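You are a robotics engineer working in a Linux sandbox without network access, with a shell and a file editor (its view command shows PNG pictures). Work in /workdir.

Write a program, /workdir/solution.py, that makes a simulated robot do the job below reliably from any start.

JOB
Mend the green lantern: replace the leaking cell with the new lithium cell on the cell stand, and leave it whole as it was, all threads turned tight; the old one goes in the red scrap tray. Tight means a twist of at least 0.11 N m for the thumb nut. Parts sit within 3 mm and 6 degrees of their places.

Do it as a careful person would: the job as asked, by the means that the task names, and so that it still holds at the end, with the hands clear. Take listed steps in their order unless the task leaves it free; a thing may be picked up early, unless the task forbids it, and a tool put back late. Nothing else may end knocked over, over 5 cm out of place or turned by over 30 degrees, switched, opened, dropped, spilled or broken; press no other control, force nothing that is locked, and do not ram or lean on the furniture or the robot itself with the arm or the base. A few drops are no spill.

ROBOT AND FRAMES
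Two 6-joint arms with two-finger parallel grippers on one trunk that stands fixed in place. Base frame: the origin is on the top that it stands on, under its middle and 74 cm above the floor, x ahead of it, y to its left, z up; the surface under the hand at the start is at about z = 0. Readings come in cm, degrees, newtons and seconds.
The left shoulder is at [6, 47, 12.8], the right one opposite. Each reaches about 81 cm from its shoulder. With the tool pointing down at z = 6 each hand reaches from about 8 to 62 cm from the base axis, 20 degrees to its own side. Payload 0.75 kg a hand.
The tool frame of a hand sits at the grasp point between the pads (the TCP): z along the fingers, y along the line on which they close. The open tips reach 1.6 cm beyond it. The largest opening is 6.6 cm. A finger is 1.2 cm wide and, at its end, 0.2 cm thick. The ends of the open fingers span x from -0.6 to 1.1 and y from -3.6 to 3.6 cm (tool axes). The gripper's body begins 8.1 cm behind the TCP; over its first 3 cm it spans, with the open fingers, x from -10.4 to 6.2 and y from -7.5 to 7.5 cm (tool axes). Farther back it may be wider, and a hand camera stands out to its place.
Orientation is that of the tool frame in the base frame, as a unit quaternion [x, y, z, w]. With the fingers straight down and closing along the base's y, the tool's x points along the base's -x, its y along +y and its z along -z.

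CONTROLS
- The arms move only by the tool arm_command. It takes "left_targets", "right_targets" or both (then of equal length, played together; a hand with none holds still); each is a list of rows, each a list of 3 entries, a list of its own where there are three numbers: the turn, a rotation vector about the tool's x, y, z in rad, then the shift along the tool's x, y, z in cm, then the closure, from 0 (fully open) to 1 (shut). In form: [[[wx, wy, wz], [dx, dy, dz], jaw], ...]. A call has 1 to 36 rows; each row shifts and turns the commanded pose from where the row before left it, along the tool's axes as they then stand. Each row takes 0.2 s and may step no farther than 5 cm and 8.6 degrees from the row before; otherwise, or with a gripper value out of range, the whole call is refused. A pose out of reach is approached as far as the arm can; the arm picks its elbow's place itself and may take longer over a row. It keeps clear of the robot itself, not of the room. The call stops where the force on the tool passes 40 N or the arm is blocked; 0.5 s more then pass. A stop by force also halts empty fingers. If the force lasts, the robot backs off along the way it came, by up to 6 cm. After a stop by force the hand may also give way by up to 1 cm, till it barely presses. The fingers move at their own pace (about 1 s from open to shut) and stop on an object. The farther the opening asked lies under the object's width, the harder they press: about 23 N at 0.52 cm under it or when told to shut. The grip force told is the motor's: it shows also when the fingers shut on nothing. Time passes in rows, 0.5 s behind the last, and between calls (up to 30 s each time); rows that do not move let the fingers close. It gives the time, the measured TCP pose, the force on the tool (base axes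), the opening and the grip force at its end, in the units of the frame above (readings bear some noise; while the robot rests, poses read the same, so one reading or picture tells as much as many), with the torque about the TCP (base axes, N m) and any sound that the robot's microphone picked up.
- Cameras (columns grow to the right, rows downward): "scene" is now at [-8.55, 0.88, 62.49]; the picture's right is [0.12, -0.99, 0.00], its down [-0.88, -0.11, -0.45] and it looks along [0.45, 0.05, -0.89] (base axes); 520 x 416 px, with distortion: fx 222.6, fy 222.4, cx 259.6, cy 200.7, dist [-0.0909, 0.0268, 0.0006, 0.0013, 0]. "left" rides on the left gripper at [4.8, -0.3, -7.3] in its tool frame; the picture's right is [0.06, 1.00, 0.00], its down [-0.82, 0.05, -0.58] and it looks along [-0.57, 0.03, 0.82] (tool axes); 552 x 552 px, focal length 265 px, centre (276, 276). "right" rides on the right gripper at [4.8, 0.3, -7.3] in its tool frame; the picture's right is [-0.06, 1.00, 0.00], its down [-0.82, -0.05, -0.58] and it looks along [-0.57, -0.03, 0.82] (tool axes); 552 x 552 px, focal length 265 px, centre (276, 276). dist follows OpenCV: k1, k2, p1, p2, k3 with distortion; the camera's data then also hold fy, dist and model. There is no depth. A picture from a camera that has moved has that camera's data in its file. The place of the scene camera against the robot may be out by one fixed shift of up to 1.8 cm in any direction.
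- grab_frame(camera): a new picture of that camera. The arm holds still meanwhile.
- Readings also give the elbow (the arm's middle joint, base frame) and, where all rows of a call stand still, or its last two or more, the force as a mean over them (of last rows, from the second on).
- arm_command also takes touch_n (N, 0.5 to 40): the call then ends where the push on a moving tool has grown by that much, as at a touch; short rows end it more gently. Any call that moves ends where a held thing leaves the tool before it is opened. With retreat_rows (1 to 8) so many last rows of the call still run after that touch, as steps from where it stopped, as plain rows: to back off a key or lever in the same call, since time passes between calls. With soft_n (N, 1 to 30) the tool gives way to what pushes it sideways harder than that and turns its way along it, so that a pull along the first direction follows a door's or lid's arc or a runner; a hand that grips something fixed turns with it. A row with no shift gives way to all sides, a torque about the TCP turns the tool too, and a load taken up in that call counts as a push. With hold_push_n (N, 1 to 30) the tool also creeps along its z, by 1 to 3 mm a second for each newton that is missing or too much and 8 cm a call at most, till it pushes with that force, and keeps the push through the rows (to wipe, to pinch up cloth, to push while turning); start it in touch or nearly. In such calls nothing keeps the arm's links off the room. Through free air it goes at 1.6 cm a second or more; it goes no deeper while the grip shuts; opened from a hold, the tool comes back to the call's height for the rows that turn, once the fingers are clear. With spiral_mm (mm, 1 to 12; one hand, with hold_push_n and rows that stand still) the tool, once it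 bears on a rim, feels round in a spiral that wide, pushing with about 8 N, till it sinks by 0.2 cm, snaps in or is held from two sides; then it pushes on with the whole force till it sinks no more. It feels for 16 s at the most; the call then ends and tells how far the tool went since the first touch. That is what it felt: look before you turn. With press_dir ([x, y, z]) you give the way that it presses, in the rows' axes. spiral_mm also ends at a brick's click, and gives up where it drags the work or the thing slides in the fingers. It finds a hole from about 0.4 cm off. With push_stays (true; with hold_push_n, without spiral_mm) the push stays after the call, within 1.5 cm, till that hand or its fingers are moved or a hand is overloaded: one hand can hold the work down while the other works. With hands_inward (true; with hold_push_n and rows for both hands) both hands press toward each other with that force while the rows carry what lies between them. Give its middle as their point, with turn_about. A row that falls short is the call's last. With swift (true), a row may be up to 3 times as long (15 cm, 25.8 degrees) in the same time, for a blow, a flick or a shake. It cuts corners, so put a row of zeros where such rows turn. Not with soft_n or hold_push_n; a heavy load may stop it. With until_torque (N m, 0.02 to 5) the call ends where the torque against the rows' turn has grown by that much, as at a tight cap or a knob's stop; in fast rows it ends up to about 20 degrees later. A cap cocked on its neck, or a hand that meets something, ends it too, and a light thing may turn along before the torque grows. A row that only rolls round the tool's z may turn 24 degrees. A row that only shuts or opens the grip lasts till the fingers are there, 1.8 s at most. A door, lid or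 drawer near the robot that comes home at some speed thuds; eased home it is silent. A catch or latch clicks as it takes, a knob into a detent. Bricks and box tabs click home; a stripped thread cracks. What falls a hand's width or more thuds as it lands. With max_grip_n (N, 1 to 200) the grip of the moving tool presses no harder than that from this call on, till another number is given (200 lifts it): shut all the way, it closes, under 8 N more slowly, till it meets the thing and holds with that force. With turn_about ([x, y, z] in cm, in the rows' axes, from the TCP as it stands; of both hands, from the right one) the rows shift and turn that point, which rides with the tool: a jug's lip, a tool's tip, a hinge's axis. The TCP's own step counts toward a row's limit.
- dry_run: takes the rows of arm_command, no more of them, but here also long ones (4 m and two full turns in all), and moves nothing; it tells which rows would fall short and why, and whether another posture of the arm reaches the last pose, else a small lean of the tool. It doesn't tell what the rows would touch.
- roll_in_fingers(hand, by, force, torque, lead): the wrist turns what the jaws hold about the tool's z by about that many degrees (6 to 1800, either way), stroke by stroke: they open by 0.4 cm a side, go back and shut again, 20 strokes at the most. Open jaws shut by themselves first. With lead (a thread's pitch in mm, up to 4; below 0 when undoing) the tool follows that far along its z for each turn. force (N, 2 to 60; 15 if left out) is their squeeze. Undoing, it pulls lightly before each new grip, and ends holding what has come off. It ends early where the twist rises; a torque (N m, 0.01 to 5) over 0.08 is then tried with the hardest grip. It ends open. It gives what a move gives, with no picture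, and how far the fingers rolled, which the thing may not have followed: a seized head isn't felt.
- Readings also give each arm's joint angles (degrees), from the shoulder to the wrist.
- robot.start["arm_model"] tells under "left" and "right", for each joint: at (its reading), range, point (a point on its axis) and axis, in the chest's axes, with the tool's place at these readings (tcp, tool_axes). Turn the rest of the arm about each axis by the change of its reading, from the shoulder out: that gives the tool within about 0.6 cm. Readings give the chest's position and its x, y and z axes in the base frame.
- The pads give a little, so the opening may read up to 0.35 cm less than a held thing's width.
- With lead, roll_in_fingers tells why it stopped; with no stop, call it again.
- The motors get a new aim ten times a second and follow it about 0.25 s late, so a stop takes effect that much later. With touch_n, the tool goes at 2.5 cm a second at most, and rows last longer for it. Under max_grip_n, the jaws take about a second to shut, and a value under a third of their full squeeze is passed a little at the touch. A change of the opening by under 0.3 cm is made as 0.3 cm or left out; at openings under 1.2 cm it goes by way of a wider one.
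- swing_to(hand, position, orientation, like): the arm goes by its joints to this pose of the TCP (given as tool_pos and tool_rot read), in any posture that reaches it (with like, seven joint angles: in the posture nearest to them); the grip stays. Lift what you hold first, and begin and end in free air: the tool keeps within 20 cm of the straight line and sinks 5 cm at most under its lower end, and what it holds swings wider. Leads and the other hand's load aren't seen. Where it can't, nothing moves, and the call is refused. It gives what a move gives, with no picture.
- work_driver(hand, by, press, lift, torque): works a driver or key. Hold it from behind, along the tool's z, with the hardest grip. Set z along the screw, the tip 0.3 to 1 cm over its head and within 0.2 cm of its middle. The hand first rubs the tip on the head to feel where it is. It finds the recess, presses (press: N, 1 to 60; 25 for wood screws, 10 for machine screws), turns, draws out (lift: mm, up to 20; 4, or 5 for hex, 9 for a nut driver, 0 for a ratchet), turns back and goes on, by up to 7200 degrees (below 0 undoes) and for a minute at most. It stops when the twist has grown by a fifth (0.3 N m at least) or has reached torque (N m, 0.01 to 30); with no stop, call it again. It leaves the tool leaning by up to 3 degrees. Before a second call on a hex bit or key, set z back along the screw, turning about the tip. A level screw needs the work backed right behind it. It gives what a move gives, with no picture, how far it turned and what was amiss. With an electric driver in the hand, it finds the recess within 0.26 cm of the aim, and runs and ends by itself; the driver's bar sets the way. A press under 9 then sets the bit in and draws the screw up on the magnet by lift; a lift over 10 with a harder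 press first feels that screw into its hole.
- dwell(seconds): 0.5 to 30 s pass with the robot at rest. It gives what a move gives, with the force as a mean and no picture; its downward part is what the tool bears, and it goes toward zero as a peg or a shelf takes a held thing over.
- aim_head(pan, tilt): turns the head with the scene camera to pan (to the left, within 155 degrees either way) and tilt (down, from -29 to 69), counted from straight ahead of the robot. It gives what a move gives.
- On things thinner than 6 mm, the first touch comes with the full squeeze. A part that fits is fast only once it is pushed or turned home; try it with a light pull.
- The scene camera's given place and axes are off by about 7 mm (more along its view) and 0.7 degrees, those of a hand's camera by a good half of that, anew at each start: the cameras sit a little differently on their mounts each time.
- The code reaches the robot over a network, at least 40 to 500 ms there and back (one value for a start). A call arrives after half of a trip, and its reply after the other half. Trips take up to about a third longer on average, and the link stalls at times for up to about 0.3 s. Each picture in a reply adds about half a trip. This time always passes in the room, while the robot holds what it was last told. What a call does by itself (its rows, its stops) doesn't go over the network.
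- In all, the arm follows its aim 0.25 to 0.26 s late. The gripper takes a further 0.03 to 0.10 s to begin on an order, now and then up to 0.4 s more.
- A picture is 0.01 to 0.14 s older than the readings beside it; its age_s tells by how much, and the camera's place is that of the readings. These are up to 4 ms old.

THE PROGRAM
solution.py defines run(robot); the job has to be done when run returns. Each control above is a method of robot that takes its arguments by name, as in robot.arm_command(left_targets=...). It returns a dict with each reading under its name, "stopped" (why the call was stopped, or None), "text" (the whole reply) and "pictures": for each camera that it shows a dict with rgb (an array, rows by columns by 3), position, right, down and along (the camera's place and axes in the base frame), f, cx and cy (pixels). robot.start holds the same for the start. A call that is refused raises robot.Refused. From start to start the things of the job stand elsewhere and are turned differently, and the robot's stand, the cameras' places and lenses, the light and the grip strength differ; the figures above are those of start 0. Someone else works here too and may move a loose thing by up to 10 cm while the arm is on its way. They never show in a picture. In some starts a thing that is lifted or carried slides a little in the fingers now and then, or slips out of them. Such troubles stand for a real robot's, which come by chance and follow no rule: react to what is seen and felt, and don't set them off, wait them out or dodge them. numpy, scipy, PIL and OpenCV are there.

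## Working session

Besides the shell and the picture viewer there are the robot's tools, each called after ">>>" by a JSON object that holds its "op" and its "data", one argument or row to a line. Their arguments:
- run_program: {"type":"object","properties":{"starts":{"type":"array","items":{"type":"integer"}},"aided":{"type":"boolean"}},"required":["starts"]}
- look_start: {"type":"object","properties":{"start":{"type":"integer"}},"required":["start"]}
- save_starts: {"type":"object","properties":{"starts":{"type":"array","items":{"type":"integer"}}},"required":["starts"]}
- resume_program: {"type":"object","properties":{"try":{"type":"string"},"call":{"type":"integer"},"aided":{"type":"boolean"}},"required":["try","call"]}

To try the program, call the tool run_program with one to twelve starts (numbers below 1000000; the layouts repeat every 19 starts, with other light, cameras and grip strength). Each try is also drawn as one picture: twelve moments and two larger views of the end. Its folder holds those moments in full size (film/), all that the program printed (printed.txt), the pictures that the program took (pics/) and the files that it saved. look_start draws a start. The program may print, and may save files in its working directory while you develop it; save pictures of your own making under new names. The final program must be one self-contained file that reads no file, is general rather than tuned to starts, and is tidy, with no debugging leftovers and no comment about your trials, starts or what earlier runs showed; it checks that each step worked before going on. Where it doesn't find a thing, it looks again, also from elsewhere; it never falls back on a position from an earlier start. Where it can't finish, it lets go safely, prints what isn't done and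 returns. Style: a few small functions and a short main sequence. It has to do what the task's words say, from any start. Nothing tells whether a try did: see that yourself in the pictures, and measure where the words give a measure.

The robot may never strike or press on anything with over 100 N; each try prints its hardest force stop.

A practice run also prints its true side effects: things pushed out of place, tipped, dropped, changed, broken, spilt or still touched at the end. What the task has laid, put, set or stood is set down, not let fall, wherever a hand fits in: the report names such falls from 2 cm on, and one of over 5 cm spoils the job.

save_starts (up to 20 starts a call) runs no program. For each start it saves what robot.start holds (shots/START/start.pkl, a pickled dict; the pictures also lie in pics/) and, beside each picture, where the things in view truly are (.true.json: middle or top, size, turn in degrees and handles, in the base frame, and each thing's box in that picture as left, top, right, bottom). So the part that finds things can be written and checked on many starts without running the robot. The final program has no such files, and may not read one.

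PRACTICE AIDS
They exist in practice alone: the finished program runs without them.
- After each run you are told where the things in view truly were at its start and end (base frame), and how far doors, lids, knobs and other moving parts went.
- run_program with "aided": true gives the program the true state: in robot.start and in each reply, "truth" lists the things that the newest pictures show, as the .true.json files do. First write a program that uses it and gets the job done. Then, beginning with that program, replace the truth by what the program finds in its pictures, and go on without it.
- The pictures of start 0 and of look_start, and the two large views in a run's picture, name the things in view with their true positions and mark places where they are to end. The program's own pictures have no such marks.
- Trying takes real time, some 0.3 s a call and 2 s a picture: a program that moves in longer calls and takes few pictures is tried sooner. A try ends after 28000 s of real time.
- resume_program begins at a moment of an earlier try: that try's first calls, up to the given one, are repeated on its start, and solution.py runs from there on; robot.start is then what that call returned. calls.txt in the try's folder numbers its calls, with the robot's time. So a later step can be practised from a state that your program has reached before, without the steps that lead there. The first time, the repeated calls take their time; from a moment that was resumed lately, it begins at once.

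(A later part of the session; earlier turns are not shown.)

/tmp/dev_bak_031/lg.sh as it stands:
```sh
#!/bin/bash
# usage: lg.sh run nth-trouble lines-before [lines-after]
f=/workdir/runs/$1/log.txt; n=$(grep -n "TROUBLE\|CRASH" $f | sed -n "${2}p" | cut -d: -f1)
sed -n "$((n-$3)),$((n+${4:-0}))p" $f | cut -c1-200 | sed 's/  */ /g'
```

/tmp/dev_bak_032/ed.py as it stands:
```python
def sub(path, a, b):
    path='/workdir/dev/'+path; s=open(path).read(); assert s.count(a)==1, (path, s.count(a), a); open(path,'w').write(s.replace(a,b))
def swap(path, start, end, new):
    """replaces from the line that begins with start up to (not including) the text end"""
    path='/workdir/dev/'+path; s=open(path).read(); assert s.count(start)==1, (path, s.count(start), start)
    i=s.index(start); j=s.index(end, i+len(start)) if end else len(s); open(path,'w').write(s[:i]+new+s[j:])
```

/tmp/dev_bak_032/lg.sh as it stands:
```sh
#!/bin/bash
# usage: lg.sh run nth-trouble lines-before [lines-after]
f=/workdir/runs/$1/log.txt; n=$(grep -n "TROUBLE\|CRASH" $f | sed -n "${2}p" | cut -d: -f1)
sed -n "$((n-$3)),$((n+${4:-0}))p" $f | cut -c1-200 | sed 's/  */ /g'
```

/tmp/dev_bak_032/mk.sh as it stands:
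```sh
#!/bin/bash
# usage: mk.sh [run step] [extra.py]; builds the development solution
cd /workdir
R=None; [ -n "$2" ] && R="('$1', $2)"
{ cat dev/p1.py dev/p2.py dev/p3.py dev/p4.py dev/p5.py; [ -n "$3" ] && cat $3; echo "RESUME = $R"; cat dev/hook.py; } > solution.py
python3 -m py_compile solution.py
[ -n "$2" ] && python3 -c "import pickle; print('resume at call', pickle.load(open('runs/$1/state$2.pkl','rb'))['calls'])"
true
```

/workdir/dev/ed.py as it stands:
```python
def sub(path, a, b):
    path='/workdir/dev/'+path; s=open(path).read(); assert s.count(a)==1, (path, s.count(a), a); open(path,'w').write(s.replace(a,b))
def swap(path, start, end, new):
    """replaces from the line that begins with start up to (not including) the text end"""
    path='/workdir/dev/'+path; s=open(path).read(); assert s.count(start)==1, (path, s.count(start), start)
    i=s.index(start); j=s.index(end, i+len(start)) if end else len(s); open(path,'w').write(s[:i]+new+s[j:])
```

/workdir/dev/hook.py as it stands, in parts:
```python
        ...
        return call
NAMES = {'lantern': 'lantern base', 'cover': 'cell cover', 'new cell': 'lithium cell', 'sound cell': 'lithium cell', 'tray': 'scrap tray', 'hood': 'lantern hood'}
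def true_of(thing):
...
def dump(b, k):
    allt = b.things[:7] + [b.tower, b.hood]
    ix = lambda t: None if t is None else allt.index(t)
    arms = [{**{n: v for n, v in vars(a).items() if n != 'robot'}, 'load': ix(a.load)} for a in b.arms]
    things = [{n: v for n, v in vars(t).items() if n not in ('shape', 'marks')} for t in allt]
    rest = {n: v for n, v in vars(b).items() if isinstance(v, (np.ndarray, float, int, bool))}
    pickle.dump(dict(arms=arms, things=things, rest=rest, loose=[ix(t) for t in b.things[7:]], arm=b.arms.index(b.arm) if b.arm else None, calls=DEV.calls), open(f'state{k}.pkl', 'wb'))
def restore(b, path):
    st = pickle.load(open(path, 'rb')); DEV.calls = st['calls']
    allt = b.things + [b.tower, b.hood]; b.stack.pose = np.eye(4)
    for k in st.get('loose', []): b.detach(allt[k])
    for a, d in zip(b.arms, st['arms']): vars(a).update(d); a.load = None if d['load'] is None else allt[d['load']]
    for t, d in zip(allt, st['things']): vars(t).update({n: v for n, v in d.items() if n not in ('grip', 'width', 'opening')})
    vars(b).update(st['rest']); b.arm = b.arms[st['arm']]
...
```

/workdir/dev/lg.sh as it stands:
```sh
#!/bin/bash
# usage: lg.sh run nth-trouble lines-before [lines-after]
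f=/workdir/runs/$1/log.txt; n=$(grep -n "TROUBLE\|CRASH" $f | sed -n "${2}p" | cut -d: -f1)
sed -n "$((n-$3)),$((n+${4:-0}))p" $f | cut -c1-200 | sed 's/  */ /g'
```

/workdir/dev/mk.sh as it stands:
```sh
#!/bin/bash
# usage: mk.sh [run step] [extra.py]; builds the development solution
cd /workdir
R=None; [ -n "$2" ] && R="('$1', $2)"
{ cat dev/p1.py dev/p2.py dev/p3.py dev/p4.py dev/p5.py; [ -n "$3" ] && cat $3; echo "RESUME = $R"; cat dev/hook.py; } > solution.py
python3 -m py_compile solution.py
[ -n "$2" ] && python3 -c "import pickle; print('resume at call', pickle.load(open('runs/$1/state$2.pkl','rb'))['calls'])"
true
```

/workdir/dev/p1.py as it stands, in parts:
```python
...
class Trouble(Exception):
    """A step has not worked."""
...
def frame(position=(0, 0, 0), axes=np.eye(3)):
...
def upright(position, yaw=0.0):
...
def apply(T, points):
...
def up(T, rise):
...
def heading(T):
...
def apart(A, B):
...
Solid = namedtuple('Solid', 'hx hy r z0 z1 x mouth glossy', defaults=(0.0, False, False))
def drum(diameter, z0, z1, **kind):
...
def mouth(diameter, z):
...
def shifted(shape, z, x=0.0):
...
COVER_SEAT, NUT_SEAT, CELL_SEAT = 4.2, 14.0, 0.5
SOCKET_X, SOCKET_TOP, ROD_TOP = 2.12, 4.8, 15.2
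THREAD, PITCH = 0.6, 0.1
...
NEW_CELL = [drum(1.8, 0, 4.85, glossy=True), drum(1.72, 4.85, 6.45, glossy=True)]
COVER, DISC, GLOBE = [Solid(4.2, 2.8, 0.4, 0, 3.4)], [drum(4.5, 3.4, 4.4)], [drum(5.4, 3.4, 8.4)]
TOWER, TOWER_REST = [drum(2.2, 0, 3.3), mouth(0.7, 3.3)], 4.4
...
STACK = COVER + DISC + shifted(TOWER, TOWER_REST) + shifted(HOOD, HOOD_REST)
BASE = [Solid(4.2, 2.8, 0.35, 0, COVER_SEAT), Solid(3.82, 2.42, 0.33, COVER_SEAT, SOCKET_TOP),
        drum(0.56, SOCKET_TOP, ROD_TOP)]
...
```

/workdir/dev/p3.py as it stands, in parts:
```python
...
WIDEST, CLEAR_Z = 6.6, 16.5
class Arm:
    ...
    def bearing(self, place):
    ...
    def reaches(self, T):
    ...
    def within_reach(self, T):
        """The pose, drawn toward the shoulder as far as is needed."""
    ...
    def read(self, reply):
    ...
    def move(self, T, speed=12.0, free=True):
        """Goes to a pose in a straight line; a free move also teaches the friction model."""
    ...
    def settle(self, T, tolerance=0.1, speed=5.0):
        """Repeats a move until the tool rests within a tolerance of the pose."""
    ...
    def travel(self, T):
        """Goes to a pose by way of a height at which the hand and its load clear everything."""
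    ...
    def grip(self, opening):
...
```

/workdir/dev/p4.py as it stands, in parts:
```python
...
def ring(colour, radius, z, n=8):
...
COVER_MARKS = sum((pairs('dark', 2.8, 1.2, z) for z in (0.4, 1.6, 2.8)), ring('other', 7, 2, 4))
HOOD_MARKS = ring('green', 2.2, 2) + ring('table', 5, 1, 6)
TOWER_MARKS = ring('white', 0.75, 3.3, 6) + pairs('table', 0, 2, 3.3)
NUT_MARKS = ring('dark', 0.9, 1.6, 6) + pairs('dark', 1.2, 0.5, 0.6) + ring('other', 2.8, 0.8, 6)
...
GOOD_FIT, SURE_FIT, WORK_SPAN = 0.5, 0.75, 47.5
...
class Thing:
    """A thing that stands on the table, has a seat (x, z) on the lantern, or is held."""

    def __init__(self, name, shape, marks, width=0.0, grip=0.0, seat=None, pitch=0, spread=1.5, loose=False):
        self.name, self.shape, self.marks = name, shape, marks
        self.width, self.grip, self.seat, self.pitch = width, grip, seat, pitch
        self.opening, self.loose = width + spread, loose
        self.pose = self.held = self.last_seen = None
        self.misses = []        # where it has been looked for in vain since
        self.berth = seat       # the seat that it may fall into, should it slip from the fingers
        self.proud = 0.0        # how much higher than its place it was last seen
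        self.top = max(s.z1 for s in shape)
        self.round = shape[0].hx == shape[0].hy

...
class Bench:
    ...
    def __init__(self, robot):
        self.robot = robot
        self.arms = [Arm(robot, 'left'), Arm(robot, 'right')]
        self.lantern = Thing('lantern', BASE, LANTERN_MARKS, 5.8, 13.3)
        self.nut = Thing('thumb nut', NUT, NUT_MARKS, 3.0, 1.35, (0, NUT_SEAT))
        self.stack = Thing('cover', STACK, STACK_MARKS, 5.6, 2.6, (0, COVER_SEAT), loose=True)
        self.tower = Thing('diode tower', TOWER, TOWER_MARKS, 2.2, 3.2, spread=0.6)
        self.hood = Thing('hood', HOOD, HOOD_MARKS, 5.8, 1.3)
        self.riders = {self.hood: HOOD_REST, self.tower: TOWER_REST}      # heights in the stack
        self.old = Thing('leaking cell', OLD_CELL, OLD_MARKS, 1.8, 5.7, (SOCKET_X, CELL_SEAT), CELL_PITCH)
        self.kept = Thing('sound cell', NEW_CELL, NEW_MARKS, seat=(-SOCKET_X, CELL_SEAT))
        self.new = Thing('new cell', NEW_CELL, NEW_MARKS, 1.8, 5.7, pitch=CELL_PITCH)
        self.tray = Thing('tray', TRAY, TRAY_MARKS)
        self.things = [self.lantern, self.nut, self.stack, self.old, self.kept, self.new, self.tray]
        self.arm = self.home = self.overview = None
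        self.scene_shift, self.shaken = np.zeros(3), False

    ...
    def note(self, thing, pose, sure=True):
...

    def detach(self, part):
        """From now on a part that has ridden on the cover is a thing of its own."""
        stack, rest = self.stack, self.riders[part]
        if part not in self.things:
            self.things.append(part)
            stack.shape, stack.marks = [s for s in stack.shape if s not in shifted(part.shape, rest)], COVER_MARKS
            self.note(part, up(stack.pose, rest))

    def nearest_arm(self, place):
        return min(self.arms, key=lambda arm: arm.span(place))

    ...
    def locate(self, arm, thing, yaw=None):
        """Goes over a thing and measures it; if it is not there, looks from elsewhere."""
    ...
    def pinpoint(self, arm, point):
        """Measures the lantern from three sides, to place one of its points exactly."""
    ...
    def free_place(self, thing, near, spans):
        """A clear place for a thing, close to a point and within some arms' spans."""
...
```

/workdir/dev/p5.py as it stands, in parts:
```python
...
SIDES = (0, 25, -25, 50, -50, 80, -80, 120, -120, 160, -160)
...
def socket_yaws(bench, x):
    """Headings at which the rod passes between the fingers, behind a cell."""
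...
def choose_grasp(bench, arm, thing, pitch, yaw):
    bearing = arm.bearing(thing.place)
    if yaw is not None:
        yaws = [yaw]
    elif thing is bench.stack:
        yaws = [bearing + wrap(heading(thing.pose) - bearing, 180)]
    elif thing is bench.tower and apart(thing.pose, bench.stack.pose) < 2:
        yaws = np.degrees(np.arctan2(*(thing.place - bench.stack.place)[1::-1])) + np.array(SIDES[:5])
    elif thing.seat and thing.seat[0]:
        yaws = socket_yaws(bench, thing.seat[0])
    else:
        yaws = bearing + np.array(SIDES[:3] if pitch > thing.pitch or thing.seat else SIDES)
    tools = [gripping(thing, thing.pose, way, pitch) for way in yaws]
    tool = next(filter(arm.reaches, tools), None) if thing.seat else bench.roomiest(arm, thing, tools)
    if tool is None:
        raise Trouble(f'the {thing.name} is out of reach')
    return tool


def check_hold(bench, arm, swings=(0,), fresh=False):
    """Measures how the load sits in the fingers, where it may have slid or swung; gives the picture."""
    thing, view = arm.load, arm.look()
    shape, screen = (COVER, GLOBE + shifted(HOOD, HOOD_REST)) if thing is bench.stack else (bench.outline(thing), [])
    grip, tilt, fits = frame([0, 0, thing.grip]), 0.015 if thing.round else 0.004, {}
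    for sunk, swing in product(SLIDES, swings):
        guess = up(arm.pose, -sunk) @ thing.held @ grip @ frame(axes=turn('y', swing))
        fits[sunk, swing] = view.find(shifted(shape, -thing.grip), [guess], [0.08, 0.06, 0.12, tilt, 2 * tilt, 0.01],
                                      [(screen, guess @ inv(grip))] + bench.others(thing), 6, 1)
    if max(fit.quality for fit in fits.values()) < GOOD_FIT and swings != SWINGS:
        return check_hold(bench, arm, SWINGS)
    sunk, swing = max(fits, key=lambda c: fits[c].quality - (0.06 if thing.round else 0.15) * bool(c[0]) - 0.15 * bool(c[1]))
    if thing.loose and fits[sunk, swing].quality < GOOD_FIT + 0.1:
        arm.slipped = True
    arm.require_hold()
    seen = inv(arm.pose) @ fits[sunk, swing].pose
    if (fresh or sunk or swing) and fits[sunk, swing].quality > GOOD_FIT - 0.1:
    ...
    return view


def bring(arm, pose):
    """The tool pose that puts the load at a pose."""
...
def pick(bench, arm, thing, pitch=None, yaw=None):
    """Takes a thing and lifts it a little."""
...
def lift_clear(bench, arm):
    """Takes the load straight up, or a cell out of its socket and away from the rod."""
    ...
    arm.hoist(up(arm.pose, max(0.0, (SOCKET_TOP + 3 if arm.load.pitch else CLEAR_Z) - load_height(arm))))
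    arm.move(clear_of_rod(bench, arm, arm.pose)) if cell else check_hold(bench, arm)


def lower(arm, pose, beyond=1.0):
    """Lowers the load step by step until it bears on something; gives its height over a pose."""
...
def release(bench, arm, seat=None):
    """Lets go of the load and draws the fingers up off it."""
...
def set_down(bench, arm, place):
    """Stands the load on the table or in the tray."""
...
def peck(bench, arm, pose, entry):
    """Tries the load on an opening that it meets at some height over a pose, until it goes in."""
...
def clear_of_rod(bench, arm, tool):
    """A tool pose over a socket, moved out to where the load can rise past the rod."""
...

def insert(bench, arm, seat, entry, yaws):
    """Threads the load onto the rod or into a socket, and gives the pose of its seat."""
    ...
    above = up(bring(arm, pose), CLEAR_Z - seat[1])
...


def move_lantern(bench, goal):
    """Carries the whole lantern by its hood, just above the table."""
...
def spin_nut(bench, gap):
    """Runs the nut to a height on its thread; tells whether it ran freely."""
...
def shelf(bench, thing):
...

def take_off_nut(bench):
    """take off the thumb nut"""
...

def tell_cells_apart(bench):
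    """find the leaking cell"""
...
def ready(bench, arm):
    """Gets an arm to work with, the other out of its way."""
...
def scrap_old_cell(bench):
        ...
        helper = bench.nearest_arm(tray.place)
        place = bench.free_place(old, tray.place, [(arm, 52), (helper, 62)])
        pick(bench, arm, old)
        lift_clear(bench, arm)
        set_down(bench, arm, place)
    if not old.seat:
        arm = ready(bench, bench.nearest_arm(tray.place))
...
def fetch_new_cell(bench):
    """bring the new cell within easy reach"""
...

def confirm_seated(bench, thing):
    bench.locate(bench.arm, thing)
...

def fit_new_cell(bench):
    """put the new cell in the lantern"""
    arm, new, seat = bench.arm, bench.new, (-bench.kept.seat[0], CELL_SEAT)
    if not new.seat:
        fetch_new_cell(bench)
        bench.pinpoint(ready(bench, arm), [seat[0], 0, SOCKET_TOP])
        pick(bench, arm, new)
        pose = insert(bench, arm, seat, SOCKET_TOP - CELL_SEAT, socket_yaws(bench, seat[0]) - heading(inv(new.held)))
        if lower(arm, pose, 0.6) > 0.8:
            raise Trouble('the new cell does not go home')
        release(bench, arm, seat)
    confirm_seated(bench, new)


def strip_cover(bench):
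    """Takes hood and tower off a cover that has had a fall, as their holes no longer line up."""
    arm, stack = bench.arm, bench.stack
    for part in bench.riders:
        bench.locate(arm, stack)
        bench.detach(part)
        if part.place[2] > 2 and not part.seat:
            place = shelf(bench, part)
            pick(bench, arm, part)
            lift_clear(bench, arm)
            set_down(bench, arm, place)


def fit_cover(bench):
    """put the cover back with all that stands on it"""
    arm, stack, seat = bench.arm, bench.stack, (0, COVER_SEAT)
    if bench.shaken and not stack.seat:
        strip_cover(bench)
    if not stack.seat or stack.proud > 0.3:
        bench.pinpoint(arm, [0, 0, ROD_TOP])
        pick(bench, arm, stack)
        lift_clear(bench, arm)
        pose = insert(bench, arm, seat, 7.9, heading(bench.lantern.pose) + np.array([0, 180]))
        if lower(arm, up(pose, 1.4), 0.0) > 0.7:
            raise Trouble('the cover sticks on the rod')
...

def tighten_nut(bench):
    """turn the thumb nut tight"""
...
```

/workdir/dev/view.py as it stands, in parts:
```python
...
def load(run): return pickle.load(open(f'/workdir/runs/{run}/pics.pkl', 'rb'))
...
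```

```bash
cd /workdir && cat > /tmp/e3.py <<'E'
import sys; sys.path.insert(0,'/workdir/dev')
from ed import *
swap('p1.py', "COVER, DISC, GLOBE", "BASE = [", '''COVER = [Solid(4.2, 2.8, 0.4, 0, 3.4)]
DISC, DISC_REST = [drum(4.5, 0, 1.0), mouth(0.7, 1.0)], 3.4
TOWER, TOWER_REST = [drum(2.2, 0, 3.3), mouth(0.7, 3.3)], 4.4
GLOBE, GLOBE_REST = [drum(5.4, 0, 5.0), mouth(4.65, 5.0)], 3.4
HOOD, HOOD_REST = [drum(5.8, 0.6, 2.0), mouth(0.72, 2.0)], 7.8
STACK = COVER + shifted(DISC[:1], DISC_REST) + shifted(TOWER[:1], TOWER_REST) + shifted(HOOD, HOOD_REST)
''')
sub('p4.py', "TOWER_MARKS =", "DISC_MARKS = ring('dark', 1.6, 1) + ring('table', 4, 1, 6)\nGLOBE_MARKS = ring('white', 2.5, 5, 2) + ring('table', 4.5, 0, 6)\nTOWER_MARKS =")
sub('p4.py', "seat=None, pitch=0, spread=1.5, loose=False):", "seat=None, pitch=0, rest=0.0, loose=False):")
sub('p4.py', "        self.opening, self.loose = width + spread, loose\n", "        self.opening, self.rest, self.loose = width + 1.5, rest, loose\n")
swap('p4.py', "        self.tower = Thing(", "        self.old = ", """        self.hood = Thing('hood', HOOD, HOOD_MARKS, 5.8, 1.3, rest=HOOD_REST)
        self.globe = Thing('globe', GLOBE, GLOBE_MARKS, 5.4, 4.0, rest=GLOBE_REST)
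        self.tower = Thing('diode tower', TOWER, TOWER_MARKS, 2.2, 2.6, rest=TOWER_REST)
        self.disc = Thing('reflector disc', DISC, DISC_MARKS, 4.5, 0.85, rest=DISC_REST)
""")
swap('p4.py', "    def detach(self, part):", "    def nearest_arm(", '''    def detach(self, part):
        """From now on a part that has ridden on the cover is a thing of its own."""
        if part not in self.things:
            self.things.append(part)
            self.stack.shape = [s for s in self.stack.shape if s not in shifted(part.shape, part.rest)]
            self.stack.marks = COVER_MARKS
            self.note(part, up(self.stack.pose, part.rest))

''')
sub('p5.py', "(COVER, GLOBE + shifted(HOOD, HOOD_REST)) if", "(COVER, [drum(5.4, 3.4, 9.8)]) if")
sub('p5.py', """    elif thing is bench.tower and apart(thing.pose, bench.stack.pose) < 2:
        yaws = np.degrees(np.arctan2(*(thing.place - bench.stack.place)[1::-1])) + np.array(SIDES[:5])
""", "")
swap('p5.py', "def insert(bench", "def move_lantern", '''def insert(bench, arm, seat, entries):
    """Threads the load onto the rod or into a socket, past the heights over its seat at which it has to enter."""
    thing, lantern = arm.load, bench.lantern
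    if thing.round:
        yaws = (socket_yaws(bench, seat[0]) if seat[0] else np.array([arm.bearing(lantern.place)])) - heading(inv(thing.held))
    else:
        yaws = heading(lantern.pose) + np.array([0, 180])
    poses = [upright(apply(lantern.pose, [seat[0], 0, seat[1]]), yaw) for yaw in yaws]
    pose = next((p for p in poses if arm.reaches(bring(arm, p))), poses[0])
    arm.travel(arm.within_reach(up(bring(arm, pose), CLEAR_Z - seat[1]) @ frame([-thing.shape[0].hx, 0, 0])))
    fit = bench.fit(check_hold(bench, arm), lantern, lantern.pose)
    if fit.quality < GOOD_FIT - 0.1 or apart(fit.pose, lantern.pose) > 0.5:
        raise Trouble('the lantern has moved')
    near, thing.berth = up(bring(arm, pose), entries[0] + 3), seat
    arm.travel(clear_of_rod(bench, arm, near))
    arm.move(near)
    arm.settle(up(bring(arm, pose), entries[0] + 1.2), 0.2)
    for entry, below in zip(entries, [*entries[1:], -1.4]):
        peck(bench, arm, pose, entry)
        if lower(arm, pose, -below - 0.8) > max(0, below + 0.8) + 0.7:
            raise Trouble(f'the {thing.name} sticks')


def seat_part(bench, thing, seat, *entries):
    """Puts a part in its seat on the lantern, unless it is there, and looks whether it is home."""
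    arm = bench.arm
    if not thing.seat or thing.proud > 0.3:
        bench.pinpoint(arm, [seat[0], 0, SOCKET_TOP if seat[0] else ROD_TOP])
        pick(bench, arm, thing)
        lift_clear(bench, arm)
        insert(bench, arm, seat, entries)
        release(bench, arm, seat)
    bench.locate(arm, thing)
    if thing.proud > 0.3:
        raise Trouble(f'the {thing.name} is not home')


''')
swap('p5.py', "def confirm_seated(", "def tighten_nut", '''def fit_new_cell(bench):
    """put the new cell in the lantern"""
    if not bench.new.seat:
        fetch_new_cell(bench)
    ready(bench, bench.arm)
    seat_part(bench, bench.new, (-bench.kept.seat[0], CELL_SEAT), SOCKET_TOP - CELL_SEAT)


def strip_cover(bench):
    """Takes the parts off a cover that has had a fall, as their holes no longer line up."""
    for part in (bench.hood, bench.globe, bench.tower, bench.disc):
        if part not in bench.things:
            bench.locate(bench.arm, bench.stack)
            bench.detach(part)
        if part.place[2] > 2:
            put_aside(bench, part)


def fit_cover(bench):
    """put the cover back with all that stands on it"""
    if bench.shaken and not bench.stack.seat:
        strip_cover(bench)
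    seat_part(bench, bench.stack, (0, COVER_SEAT), 7.9, SOCKET_TOP - COVER_SEAT)


def fit_loose_parts(bench):
    """put back what has come off the cover"""
    for part, *entries in ((bench.disc, 7.6), (bench.tower, 6.6), (bench.globe, 1.0), (bench.hood, 3.2, 0.6)):
        if part in bench.things and (not part.seat or part.proud > 0.3):
            seat_part(bench, part, (0, COVER_SEAT + part.rest), *entries)


def fit_nut(bench):
    """put the thumb nut on the rod"""
    seat_part(bench, bench.nut, (0, NUT_SEAT + THREAD), ROD_TOP - NUT_SEAT - THREAD)


''')
swap('p5.py', "def take_off_nut(bench):", "def tell_cells_apart", '''def put_aside(bench, thing, place=None):
    place = shelf(bench, thing) if place is None else place
    pick(bench, bench.arm, thing)
    lift_clear(bench, bench.arm)
    set_down(bench, bench.arm, place)


def take_off_nut(bench):
    """take off the thumb nut"""
    arm, nut = bench.arm, bench.nut
    if not nut.seat:
        return bench.locate(arm, nut)
    place = shelf(bench, nut)
    bench.locate(arm, nut)
    arm.grip(nut.opening)
    spin_nut(bench, THREAD + 0.09)
    nut.seat = (0, NUT_SEAT + THREAD)
    put_aside(bench, nut, place)


def take_off_cover(bench):
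    """lift off the cover with all that stands on it"""
    put_aside(bench, bench.stack) if bench.stack.seat else bench.locate(bench.arm, bench.stack)


''')
sub('p5.py', """        place = bench.free_place(old, tray.place, [(arm, 52), (helper, 62)])
        pick(bench, arm, old)
        lift_clear(bench, arm)
        set_down(bench, arm, place)
""", """        put_aside(bench, old, bench.free_place(old, tray.place, [(arm, 52), (helper, 62)]))
""")
sub('p5.py', "    arm.move(clear_of_rod(bench, arm, arm.pose)) if cell else check_hold(bench, arm)\n", "    if cell:\n        arm.move(clear_of_rod(bench, arm, arm.pose))\n    if arm.load.loose:\n        check_hold(bench, arm)\n")
s=open('/workdir/dev/hook.py').read().replace("[b.tower, b.hood]","[b.tower, b.hood, b.globe, b.disc]").replace("'hood': 'lantern hood'","'hood': 'lantern hood', 'globe': 'lantern globe'").replace("('grip', 'width', 'opening')","('grip', 'width', 'opening', 'rest')")
open('/workdir/dev/hook.py','w').write(s)
E
python3 /tmp/e3.py && dev/mk.sh "" "" dev/x_drop.py; sed -n '/^def lower/,/^def release/p' dev/p5.py
```

```text
def lower(arm, pose, beyond=1.0):
    """Lowers the load step by step until it bears on something; gives its height over a pose."""
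    height = load_height(arm) - pose[2, 3]
    for aim in np.linspace(height, -beyond, int(2 + (height + beyond) / 0.5))[1:]:
        arm.move(up(bring(arm, pose), aim), 2.0, free=False)
        before, height = height, load_height(arm) - pose[2, 3]
        if height - aim > 0.45 and before - height < 0.15:
            break
    return height


def release(bench, arm, seat=None):
```

```bash
cd /workdir && python3 - <<'E'
import sys; sys.path.insert(0,'/workdir/dev')
from ed import *
swap('p5.py', "    for entry, below in zip(", "def seat_part", '''    for entry in entries:
        slide_down(arm, up(pose, entry + 0.8), 0.0)
        peck(bench, arm, pose, entry)
    slide_down(arm, pose, 0.6)


''')
sub('p5.py', "def release(bench", '''def slide_down(arm, pose, beyond):
    if lower(arm, pose, beyond) > 0.75:
        raise Trouble(f'the {arm.load.name} sticks')


def release(bench''')
E
dev/mk.sh "" "" dev/x_drop.py
```

```text
(no output)
```

>>> {"op": "run_program", "data": {
  "starts": [57,59,60,61,62,63,64,65],
  "aided": true
}}

```text
start 57: the program ran to its end; ended at 3141 s after 1484 calls; force stops 0; side effects: none; picture: runs/034_start57/film.png
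truly, at the start (base frame, cm): lantern base middle [29.8, 1.1, 7.6], turned -91.0 degrees; lithium cell middle [32.4, 14.2, 3.3], turned -135.0 degrees; cell cover middle [29.8, 1.1, 5.9], turned -91.0 degrees; reflector disc middle [29.8, 1.1, 8.1], turned -91.0 degrees; lantern globe middle [29.8, 1.1, 10.1], turned -91.0 degrees; lantern hood middle [29.8, 1.1, 13.0], turned -91.0 degrees; thumb nut middle [29.8, 1.1, 14.8], turned -91.0 degrees; red scrap tray top [32.5, -25.0, 0.4], turned -90.0 degrees; scrap tray middle [32.5, -25.0, 1.4], turned -90.0 degrees; cell stand middle [32.0, 25.0, 1.0], turned -90.0 degrees; travel adapter middle [45.0, 12.0, 2.3], turned -82.0 degrees; leaflet middle [63.1, -7.1, 13.3], turned -91.0 degrees
truly, at the end (base frame, cm): lantern base middle [29.7, 0.9, 7.6], turned -92.0 degrees; cell cover middle [29.8, 0.9, 5.9], turned -92.0 degrees; reflector disc middle [29.8, 0.9, 8.1], turned -62.0 degrees; lantern globe middle [29.9, 0.9, 10.1], turned -57.0 degrees; lantern hood middle [29.8, 1.0, 13.0], turned -59.0 degrees; thumb nut middle [29.7, 0.9, 14.8], turned -171.0 degrees; leaking cell middle [31.8, -27.9, 3.7], turned 62.0 degrees; red scrap tray top [32.5, -25.0, 0.4], turned -90.0 degrees; light bulb middle [25.0, -48.0, 2.9], turned -8.0 degrees; cell stand middle [32.0, 25.0, 1.0], turned -90.0 degrees; scrap tray middle [32.5, -25.0, 1.4], turned -90.0 degrees; travel adapter middle [45.0, 12.0, 2.3], turned -82.0 degrees
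inject cover fit_cover 15.0 True
Trying to put the cover back with all that stands on it: the cover has slipped from the fingers.
Trying to put back what has come off the cover: the hood does not go in.
The lantern is mended.

start 59: the program ran to its end; ended at 2375 s after 1230 calls; force stops 0; side effects: none; picture: runs/034_start59/film.png
truly, at the start (base frame, cm): lantern base middle [32.6, 1.9, 7.6], turned -78.0 degrees; lithium cell middle [28.1, 12.1, 3.3], turned -43.0 degrees; cell cover middle [32.6, 1.9, 5.9], turned -78.0 degrees; reflector disc middle [32.6, 1.9, 8.1], turned -78.0 degrees; diode tower middle [32.6, 1.9, 10.3], turned -78.0 degrees; lantern globe middle [32.6, 1.9, 10.1], turned -78.0 degrees; lantern hood middle [32.6, 1.9, 13.0], turned -78.0 degrees; thumb nut middle [32.6, 1.9, 14.8], turned -78.0 degrees; red scrap tray top [32.5, -25.0, 0.4], turned -90.0 degrees; scrap tray middle [32.5, -25.0, 1.4], turned -90.0 degrees; travel adapter middle [45.0, 12.0, 2.3], turned -82.0 degrees; cell stand middle [32.0, 25.0, 1.0], turned -90.0 degrees; leaflet middle [60.2, -3.1, 13.3], turned -89.0 degrees; light bulb middle [25.0, -48.0, 2.9], turned -8.0 degrees
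truly, at the end (base frame, cm): lantern base middle [32.6, 1.8, 7.6], turned -78.0 degrees; cell cover middle [32.6, 1.8, 5.9], turned -79.0 degrees; reflector disc middle [32.6, 1.8, 8.1], turned -109.0 degrees; lantern globe middle [32.5, 1.8, 10.1], turned -95.0 degrees; lantern hood middle [32.6, 1.9, 13.0], turned -101.0 degrees; thumb nut middle [32.6, 1.8, 14.8], turned -138.0 degrees; leaking cell middle [31.5, -28.1, 3.7], turned 91.0 degrees; red scrap tray top [32.5, -25.0, 0.4], turned -90.0 degrees; light bulb middle [25.0, -48.0, 2.9], turned -8.0 degrees; scrap tray middle [32.5, -25.0, 1.4], turned -90.0 degrees; cell stand middle [32.0, 25.0, 1.0], turned -90.0 degrees; travel adapter middle [45.0, 12.0, 2.3], turned -82.0 degrees
inject cover fit_cover 9.2 True
Trying to put the cover back with all that stands on it: the cover has slipped from the fingers.
The lantern is mended.

start 60: the program ran to its end; ended at 1636 s after 836 calls; force stops 0; side effects: none; picture: runs/034_start60/film.png
truly, at the start (base frame, cm): lantern base middle [20.2, 2.8, 7.6], turned -38.0 degrees; lithium cell middle [16.4, 14.7, 3.3], turned -63.0 degrees; cell cover middle [20.2, 2.8, 5.9], turned -38.0 degrees; reflector disc middle [20.2, 2.8, 8.1], turned -38.0 degrees; lantern globe middle [20.2, 2.8, 10.1], turned -38.0 degrees; lantern hood middle [20.2, 2.8, 13.0], turned -38.0 degrees; thumb nut middle [20.2, 2.8, 14.8], turned -38.0 degrees; red scrap tray top [39.3, -7.2, 0.4], turned -171.0 degrees; cell stand middle [32.0, 20.0, 1.0], turned -90.0 degrees; scrap tray middle [39.3, -7.2, 1.4], turned -171.0 degrees; travel adapter middle [45.0, 7.0, 2.3], turned -82.0 degrees; leaflet middle [60.8, -0.7, 13.3], turned -91.0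 degrees
truly, at the end (base frame, cm): lantern base middle [19.9, 1.6, 7.6], turned -21.0 degrees; cell cover middle [19.9, 1.5, 5.9], turned -21.0 degrees; reflector disc middle [26.9, 42.7, 0.5], turned -23.0 degrees; diode tower middle [34.5, 30.6, 1.7], turned -28.0 degrees; lantern globe middle [32.7, 8.1, 2.5], turned -54.0 degrees; lantern hood middle [10.2, 11.8, 1.0], turned -54.0 degrees; thumb nut middle [13.2, 19.2, 0.8], turned -47.0 degrees; leaking cell middle [36.3, -8.6, 3.7], turned 114.0 degrees; red scrap tray top [39.3, -7.2, 0.4], turned -171.0 degrees; light bulb middle [25.0, -53.0, 2.9], turned -8.0 degrees; cell stand middle [32.0, 20.0, 1.0], turned -90.0 degrees
inject cover fit_cover 3.0 True
Trying to put the cover back with all that stands on it: the cover has slipped from the fingers.
Trying to put back what has come off the cover: the reflector disc has moved.
Trying to put back what has come off the cover: the reflector disc is nowhere to be seen.
Trying to put back what has come off the cover: the reflector disc is nowhere to be seen.
Trying to put back what has come off the cover: the reflector disc is nowhere to be seen.
Not done: put back what has come off the cover; put the thumb nut on the rod; turn the thumb nut tight; stand the lantern where it was.

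start 61: the program ran to its end; ended at 2754 s after 1432 calls; force stops 0; side effects: none; picture: runs/034_start61/film.png
truly, at the start (base frame, cm): lantern base middle [31.5, 8.9, 7.6], turned -136.0 degrees; lithium cell middle [29.8, 16.8, 3.3], turned -18.0 degrees; cell cover middle [31.5, 8.9, 5.9], turned -136.0 degrees; reflector disc middle [31.5, 8.9, 8.1], turned -136.0 degrees; diode tower middle [31.5, 8.9, 10.3], turned -136.0 degrees; lantern globe middle [31.5, 8.9, 10.1], turned -136.0 degrees; lantern hood middle [31.5, 8.9, 13.0], turned -136.0 degrees; thumb nut middle [31.5, 8.9, 14.8], turned -136.0 degrees; red scrap tray top [32.5, -25.0, 0.4], turned -90.0 degrees; cell stand middle [32.0, 25.0, 1.0], turned -90.0 degrees; travel adapter middle [45.0, 12.0, 2.3], turned -82.0 degrees; scrap tray middle [32.5, -25.0, 1.4], turned -90.0 degrees; leaflet middle [59.0, -5.3, 13.3], turned -92.0 degrees
truly, at the end (base frame, cm): lantern base middle [31.4, 9.0, 7.6], turned -136.0 degrees; cell cover middle [31.5, 9.0, 5.9], turned -136.0 degrees; reflector disc middle [31.4, 9.0, 8.1], turned -89.0 degrees; lantern globe middle [31.5, 9.1, 10.1], turned -60.0 degrees; lantern hood middle [31.4, 9.0, 13.0], turned -171.0 degrees; thumb nut middle [31.4, 9.0, 14.8], turned 176.0 degrees; leaking cell middle [31.5, -28.0, 3.7], turned 71.0 degrees; red scrap tray top [32.5, -25.0, 0.4], turned -90.0 degrees; light bulb middle [25.0, -48.0, 2.9], turned -8.0 degrees; cell stand middle [32.0, 25.0, 1.0], turned -90.0 degrees; scrap tray middle [32.5, -25.0, 1.4], turned -90.0 degrees; travel adapter middle [45.0, 12.0, 2.3], turned -82.0 degrees
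inject cover fit_cover 15.0 True
Trying to put the cover back with all that stands on it: the cover has slipped from the fingers.
Trying to put back what has come off the cover: the hood does not go in.
The lantern is mended.

start 62: the program ran to its end; ended at 3116 s after 1477 calls; force stops 0; side effects: none; picture: runs/034_start62/film.png
truly, at the start (base frame, cm): lantern base middle [26.3, -6.7, 7.6], turned -95.0 degrees; lithium cell middle [34.4, -13.9, 3.3], turned 84.0 degrees; cell cover middle [26.3, -6.7, 5.9], turned -95.0 degrees; reflector disc middle [26.3, -6.7, 8.1], turned -95.0 degrees; lantern globe middle [26.3, -6.7, 10.1], turned -95.0 degrees; lantern hood middle [26.3, -6.7, 13.0], turned -95.0 degrees; thumb nut middle [26.3, -6.7, 14.8], turned -95.0 degrees; red scrap tray top [32.5, -30.0, 0.4], turned -90.0 degrees; scrap tray middle [32.5, -30.0, 1.4], turned -90.0 degrees; light bulb middle [25.0, -53.0, 2.9], turned -8.0 degrees; cell stand middle [32.0, 20.0, 1.0], turned -90.0 degrees; leaflet middle [60.9, -3.7, 13.3], turned -95.0 degrees
truly, at the end (base frame, cm): lantern base middle [26.2, -7.0, 7.6], turned -95.0 degrees; cell cover middle [26.2, -6.9, 5.9], turned -96.0 degrees; reflector disc middle [26.2, -6.9, 8.1], turned -120.0 degrees; lantern globe middle [26.1, -7.0, 10.1], turned -129.0 degrees; lantern hood middle [26.2, -7.0, 13.0], turned -174.0 degrees; thumb nut middle [26.2, -7.0, 14.8], turned 149.0 degrees; leaking cell middle [31.4, -33.1, 3.7], turned -151.0 degrees; red scrap tray top [32.5, -30.0, 0.4], turned -90.0 degrees; light bulb middle [25.0, -53.0, 2.9], turned -8.0 degrees; scrap tray middle [32.5, -30.0, 1.4], turned -90.0 degrees; cell stand middle [32.0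, 20.0, 1.0], turned -90.0 degrees
inject cover fit_cover 14.9 True
Trying to put the cover back with all that stands on it: the cover has slipped from the fingers.
Trying to put back what has come off the cover: the globe has moved.
Trying to put back what has come off the cover: the hood does not go in.
The lantern is mended.

start 63: the program ran to its end; ended at 1454 s after 762 calls; force stops 0; side effects: none; picture: runs/034_start63/film.png
truly, at the start (base frame, cm): lantern base middle [11.5, 18.7, 7.6], turned -147.0 degrees; lithium cell middle [31.0, 23.3, 3.3], turned -91.0 degrees; cell cover middle [11.5, 18.7, 5.9], turned -147.0 degrees; reflector disc middle [11.5, 18.7, 8.1], turned -147.0 degrees; lantern globe middle [11.5, 18.7, 10.1], turned -147.0 degrees; lantern hood middle [11.5, 18.7, 13.0], turned -147.0 degrees; thumb nut middle [11.5, 18.7, 14.8], turned -147.0 degrees; red scrap tray top [35.0, -5.0, 0.4], turned 131.0 degrees; cell stand middle [29.4, 27.4, 1.0], turned -125.0 degrees; light bulb middle [25.0, -48.0, 2.9], turned -8.0 degrees; travel adapter middle [45.0, 12.0, 2.3], turned -82.0 degrees
truly, at the end (base frame, cm): lantern base middle [11.5, 18.8, 7.6], turned -148.0 degrees; cell cover middle [11.5, 18.7, 5.9], turned -148.0 degrees; reflector disc middle [11.4, 18.8, 8.1], turned -149.0 degrees; lantern globe middle [11.4, 18.7, 10.1], turned -149.0 degrees; lantern hood middle [11.4, 18.8, 13.0], turned -148.0 degrees; thumb nut middle [11.5, 18.8, 14.8], turned -156.0 degrees; leaking cell middle [36.4, -7.5, 3.7], turned 105.0 degrees; red scrap tray top [35.0, -5.0, 0.4], turned 131.0 degrees; light bulb middle [25.0, -48.0, 2.9], turned -8.0 degrees; cell stand middle [29.4, 27.4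, 1.0], turned -125.0 degrees; travel adapter middle [45.0, 12.0, 2.3], turned -82.0 degrees
inject cover take_off_cover 8.9 True
Trying to lift off the cover with all that stands on it: the cover has slipped from the fingers.
Trying to put the leaking cell in the tray: the leaking cell has slipped from the fingers.
The lantern is mended.

start 64: the program ran to its end; ended at 1652 s after 769 calls; force stops 0; side effects: none; picture: runs/034_start64/film.png
truly, at the start (base frame, cm): lantern base middle [16.7, 0.4, 7.6], turned -174.0 degrees; lithium cell middle [38.0, 9.0, 3.3], turned -138.0 degrees; cell cover middle [16.7, 0.4, 5.9], turned -174.0 degrees; reflector disc middle [16.7, 0.4, 8.1], turned -174.0 degrees; lantern globe middle [16.7, 0.4, 10.1], turned -174.0 degrees; lantern hood middle [16.7, 0.4, 13.0], turned -174.0 degrees; thumb nut middle [16.7, 0.4, 14.8], turned -174.0 degrees; red scrap tray top [32.9, -15.6, 0.4], turned 141.0 degrees; scrap tray middle [32.9, -15.6, 1.4], turned 141.0 degrees; cell stand middle [32.0, 15.0, 1.0], turned -90.0 degrees; travel adapter middle [45.0, 2.0, 2.3], turned -82.0 degrees; leaflet middle [60.1, -12.6, 13.3], turned -91.0 degrees
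truly, at the end (base frame, cm): lantern base middle [17.4, 1.2, 7.6], turned 180.0 degrees; cell cover middle [17.4, 1.2, 5.9], turned -180.0 degrees; reflector disc middle [17.4, 1.3, 8.1], turned -178.0 degrees; lantern globe middle [17.4, 1.3, 10.1], turned -178.0 degrees; lantern hood middle [17.3, 1.2, 13.0], turned -176.0 degrees; thumb nut middle [17.4, 1.2, 14.8], turned 103.0 degrees; leaking cell middle [31.5, -15.1, 3.7], turned 107.0 degrees; red scrap tray top [32.9, -15.6, 0.4], turned 141.0 degrees; light bulb middle [25.0, -58.0, 2.9], turned -8.0 degrees; scrap tray middle [32.9, -15.6, 1.4], turned 141.0 degrees; cell stand middle [32.0, 15.0, 1.0], turned -90.0 degrees
inject cover take_off_cover 8.4 True
Trying to lift off the cover with all that stands on it: the cover has slipped from the fingers.
Trying to put the leaking cell in the tray: the leaking cell has moved.
The lantern is mended.

start 65: the program ran to its end; ended at 2514 s after 1142 calls; force stops 0; side effects: none; picture: runs/034_start65/film.png
truly, at the start (base frame, cm): lantern base middle [26.8, -6.0, 7.6], turned -148.0 degrees; lithium cell middle [46.1, 6.7, 3.3], turned -128.0 degrees; cell cover middle [26.8, -6.0, 5.9], turned -148.0 degrees; reflector disc middle [26.8, -6.0, 8.1], turned -148.0 degrees; diode tower middle [26.8, -6.0, 10.3], turned -148.0 degrees; lantern globe middle [26.8, -6.0, 10.1], turned -148.0 degrees; lantern hood middle [26.8, -6.0, 13.0], turned -148.0 degrees; thumb nut middle [26.8, -6.0, 14.8], turned -148.0 degrees; red scrap tray top [32.5, -25.0, 0.4], turned -90.0 degrees; scrap tray middle [32.5, -25.0, 1.4], turned -90.0 degrees; travel adapter middle [45.0, 12.0, 2.3], turned -82.0 degrees; cell stand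 middle [32.0, 25.0, 1.0], turned -90.0 degrees; light bulb middle [25.0, -48.0, 2.9], turned -8.0 degrees; leaflet middle [61.4, 3.5, 13.3], turned -91.0 degrees
truly, at the end (base frame, cm): lantern base middle [27.6, -5.3, 7.6], turned -141.0 degrees; lithium cell middle [26.0, -6.5, 3.8], turned 161.0 degrees; cell cover middle [27.6, -5.2, 5.9], turned -141.0 degrees; reflector disc middle [27.6, -5.2, 8.1], turned -57.0 degrees; diode tower middle [27.7, -5.2, 10.2], turned -147.0 degrees; lantern globe middle [27.7, -5.2, 10.1], turned -125.0 degrees; lantern hood middle [27.7, -5.2, 13.0], turned -126.0 degrees; thumb nut middle [27.6, -5.3, 14.8], turned 178.0 degrees; leaking cell middle [31.4, -28.0, 3.7], turned -143.0 degrees; red scrap tray top [32.5, -25.0, 0.4], turned -90.0 degrees; light bulb middle [25.0, -48.0, 2.9], turned -8.0 degrees; cell stand middle [32.0, 25.0, 1.0], turned -90.0 degrees; scrap tray middle [32.5, -25.0, 1.4], turned -90.0 degrees; travel adapter middle [45.0, 12.0, 2.3], turned -82.0 degrees
inject cover fit_cover 9.2 True
Trying to put the cover back with all that stands on it: the cover has slipped from the fingers.
Trying to put back what has come off the cover: the reflector disc has moved.
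The lantern is mended.
```

```bash
cd /workdir && python3 dev/sum.py 034 | cut -c1-330; dev/lg.sh 034_start60 3 22 14; echo; dev/lg.sh 034_start65 3 12 3
```

```text
034_start57 | 1484 | [7@502] !! arm_command None heard: thud | [7@504] the cover has slipped from the fingers | [7@508] the cover has slipped from the fingers | [8@1151] the hood does not go in
034_start59 | 1230 | [7@496] !! arm_command None heard: thud | [7@498] the cover has slipped from the fingers | [7@502] the cover has slipped from the fingers
034_start60 | 836 | [7@433] the cover has slipped from the fingers | [7@435] the cover has slipped from the fingers | [8@706] the reflector disc has moved | [8@757] the reflector disc is nowhere to be seen | [8@792] the reflector disc is nowhere to be seen | [8@830] the reflector disc is nowhere to be seen
034_start61 | 1432 | [7@448] !! arm_command None heard: thud, thud | [7@450] the cover has slipped from the fingers | [7@454] the cover has slipped from the fingers | [8@1132] the hood does not go in
034_start62 | 1477 | [7@370] !! arm_command None heard: thud | [7@372] the cover has slipped from the fingers | [7@378] the cover has slipped from the fingers | [8@788] the globe has moved | [8@1057] the hood does not go in
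034_start63 | 762 | [3@190] the cover has slipped from the fingers | [3@194] the cover has slipped from the fingers | [5@287] !! arm_command stopped in row 7 (left hand): the held thing left the t | [5@287] the leaking cell has slipped from the fingers | [5@291] the leaking cell has slipped from the fingers
034_start64 | 769 | [3@249] the cover has slipped from the fingers | [3@251] the cover has slipped from the fingers | [5@406] the leaking cell has moved
034_start65 | 1142 | [7@432] !! arm_command None heard: thud | [7@434] the cover has slipped from the fingers | [7@440] the cover has slipped from the fingers | [8@705] the reflector disc has moved
 686 fit #109 n8 q 0.77 [20.93 1.75 0. ] d [-0.06 0.06 0. ] yaw -20.74 lean 0.45
 686 measure lantern True [20.98 1.66 0. ] -20.74 None proud 0.0 true [19.9, 1.6] z0.0 yaw -21.0 tilt 0
 687 l move [20.98 1.66 19. ] err [-0.05 0.05 -0.21] [ 0.2 -0. -0. ] F [-0.8, 1.4, -1.9] w 6.57
 689 fit #110 n8 q 0.81 [21.08 1.64 0.01] d [ 0.11 -0.03 0.01] yaw -20.53 lean 0.45
 690 l move [20.93 1.72 19.5 ] err [0.02 0.02 0.03] [-0.1 0. -0. ] F [0.3, -0.2, -1.5] w 6.57
 691 l move [20.98 1.66 19. ] err [-0.02 0.12 -0.05] [0.1 0.3 0. ] F [-1.4, 3.1, -2.0] w 6.57
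 693 fit #111 n8 q 0.96 [20.97 1.56 -0.13] d [-0.01 -0.11 -0.13] yaw -20.52 lean 1.02
 694 l move [20.95 1.77 19.5 ] err [ 0. 0.08 -0.01] [-0. 0.1 -0. ] F [-0.3, 0.6, -0.6] w 6.57
 695 l move [20.98 1.66 19. ] err [-0.07 -0.05 -0.07] [0.1 0.1 0.1] F [-0.8, 1.9, -2.3] w 6.57
 697 fit #112 n8 q 0.78 [20.95 1.68 -0.07] d [-0.02 0.01 -0.07] yaw -20.64 lean 0.55
 697 pinpoint [20.88 1.69 0. ] -20.56 true [19.9, 1.6] z0.0 yaw -21.0 tilt 0
 698 l grip 6.6 -> 6.57 0.1 [20.92 1.6 19. ]
 699 l move [20.92 1.6 19.5 ] err [ 0.03 -0. 0.14] [ 0.1 -0.1 0. ] F [-0.9, 2.7, -1.4] w 6.57
 700 l move [30.63 35.94 19.5 ] err [-0.1 -0.02 -0.08] [ 0.6 -0.2 -0.4] F [0.8, 0.5, 0.2] w 6.57
 702 fit #113 n2 q 0.86 [30.7 36.02 -0.11] d [ 0.07 0.08 -0.11] yaw -24.5 lean 0.01
 702 measure reflector disc True [30.7 36.02 0. ] -24.5 None proud -0.11 true [29.9, 35.7] z0.0 yaw -23.0 tilt 0
 703 l move [30.93 35.92 3.9 ] err [ 0.02 -0.21 0.03] [ 0.6 -0.2 0.1] F [2.8, -1.1, -0.5] w 6.57
 704 l grip 6.0 -> 5.97 0.1 [30.97 35.7 3.92]
 706 fit #114 n2 q 0.01 [30.53 36.19 -0. ] d [-0.17 0.17 -0. ] yaw -24.5 lean 0.0
 706 fit #114 n2 wide q 0.06 [31.91 33.34 0.16] d [ 1.21 -2.68 0.16] yaw -24.5 lean 0.01
 706 spot [39.43 31.55 0. ] 0.5
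 706 measure reflector disc False [30.7 36.02 0. ] -24.5 None proud -0.11 true [26.9, 42.7] z0.0 yaw -23.0 tilt 0
 706 TROUBLE the reflector disc has moved
 707 l grip 7.47 -> 6.57 0.1 [30.92 35.68 3.93]
 708 l move [30.92 35.68 19.5 ] err [-0.22 0.09 -0.25] [0.1 0.3 0.1] F [-0.8, 0.3, -1.7] w 6.57
 709 r grip 6.25 -> 6.24 0.0 [ 31.84 -46.99 25.16]
 710 r move [ 31.84 -46.99 25.16] err [-0.01 -0. -0.02] [-0. 0. 0.] F [2.2, -0.6, 1.9] w 6.24
 710 === step 8 fit_loose_parts clock 1397.9
 711 l move [20.88 1.69 19.5 ] err [0.17 0.09 0.01] [-0.3 0. 0.1] F [-0.1, -0.6, 0.9] w 6.57
 713 fit #115 n8 q 0.83 [20.94 1.76 0.01] d [0.07 0.07 0.01] yaw -20.77 lean 0.48
 713 measure lantern True [20.94 1.65 0. ] -20.77 None proud 0.01 true [19.9, 1.6] z0.0 yaw -21.0 tilt 0
 714 l move [20.94 1.65 19. ] err [-0.08 -0.03 -0.1 ] [ 0.2 -0. 0.4] F [-0.2, -1.9, 1.2] w 6.57
 716 fit #116 n8 q 0.84 [21.04 1.59 -0.03] d [ 0.1 -0.06 -0.03] yaw -20.49 lean 0.62
 717 l move [20.87 1.63 19.5 ] err [0.06 0.1 0.14] [ 0.1 0.2 -0. ] F [0.9, 0.2, 0.6] w 6.57
 718 l move [20.94 1.65 19. ] err [ 0.13 0.01 -0.07] [-0.1 -0. -0.2] F [0.2, 0.5, -1.4] w 6.57
 720 fit #117 n8 q 0.8 [20.92 1.76 0.01] d [-0.03 0.12 0.01] yaw -20.83 lean 0.45
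 721 l move [21.04 1.71 19.5 ] err [-0.02 0.03 0.03] [0. 0.2 0. ] F [-0.2, -0.1, 0.0] w 6.57

 697 r grip 6.6 -> 6.59 0.0 [27.19 -4.75 19.15]
 698 r move [ 40.78 -39.38 19.5 ] err [-0.47 0.09 -0.06] [-0.7 0.2 -0.1] F [1.6, 0.5, 2.1] w 6.59
 700 fit #114 n2 q 0.82 [ 40.77 -39.29 0.06] d [-0.01 0.1 0.06] yaw 62.18 lean 0.02
 700 measure reflector disc True [ 40.77 -39.29 0. ] 62.18 None proud 0.06 true [40.4, -40.4] z0.0 yaw -119.0 tilt 0
 701 r move [ 41.02 -39.34 19.5 ] err [-0.35 -0.01 -0.05] [-0.3 0.2 -0.3] F [-0.7, -0.3, -2.0] w 6.59
 702 r move [ 41.02 -39.34 3.9 ] err [-0.23 0.09 -0.19] [-0.1 0.6 0.3] F [0.1, 0.3, -0.2] w 6.59
 703 r grip 6.0 -> 5.98 0.0 [ 40.81 -39.3 3.72]
 705 fit #115 n2 q 0.03 [ 40.65 -39.67 0.01] d [-0.13 -0.39 0.01] yaw 62.18 lean 0.0
 705 fit #115 n2 wide q 0.08 [ 39.4 -40.74 -0.12] d [-1.37 -1.45 -0.12] yaw 62.18 lean 0.0
 705 spot [ 37.75 -44.75 0. ] 0.79
 705 fit #115 n2 wide q 0.81 [ 38.43 -45.35 0.21] d [ 0.68 -0.6 0.21] yaw 62.18 lean 0.04
 705 measure reflector disc True [ 38.43 -45.35 0. ] 62.18 None proud 0.21 true [37.9, -46.3] z0.0 yaw -118.0 tilt 0
 705 TROUBLE the reflector disc has moved
 706 l grip 6.33 -> 6.34 0.1 [32.05 46.98 25.17]
 707 l move [32.05 46.98 25.17] err [ 0. -0.03 -0.01] [ 0. 0. -0.1] F [0.2, 0.3, -0.4] w 6.34
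 708 r grip 7.48 -> 6.59 0.0 [ 40.91 -39.36 3.82]
```

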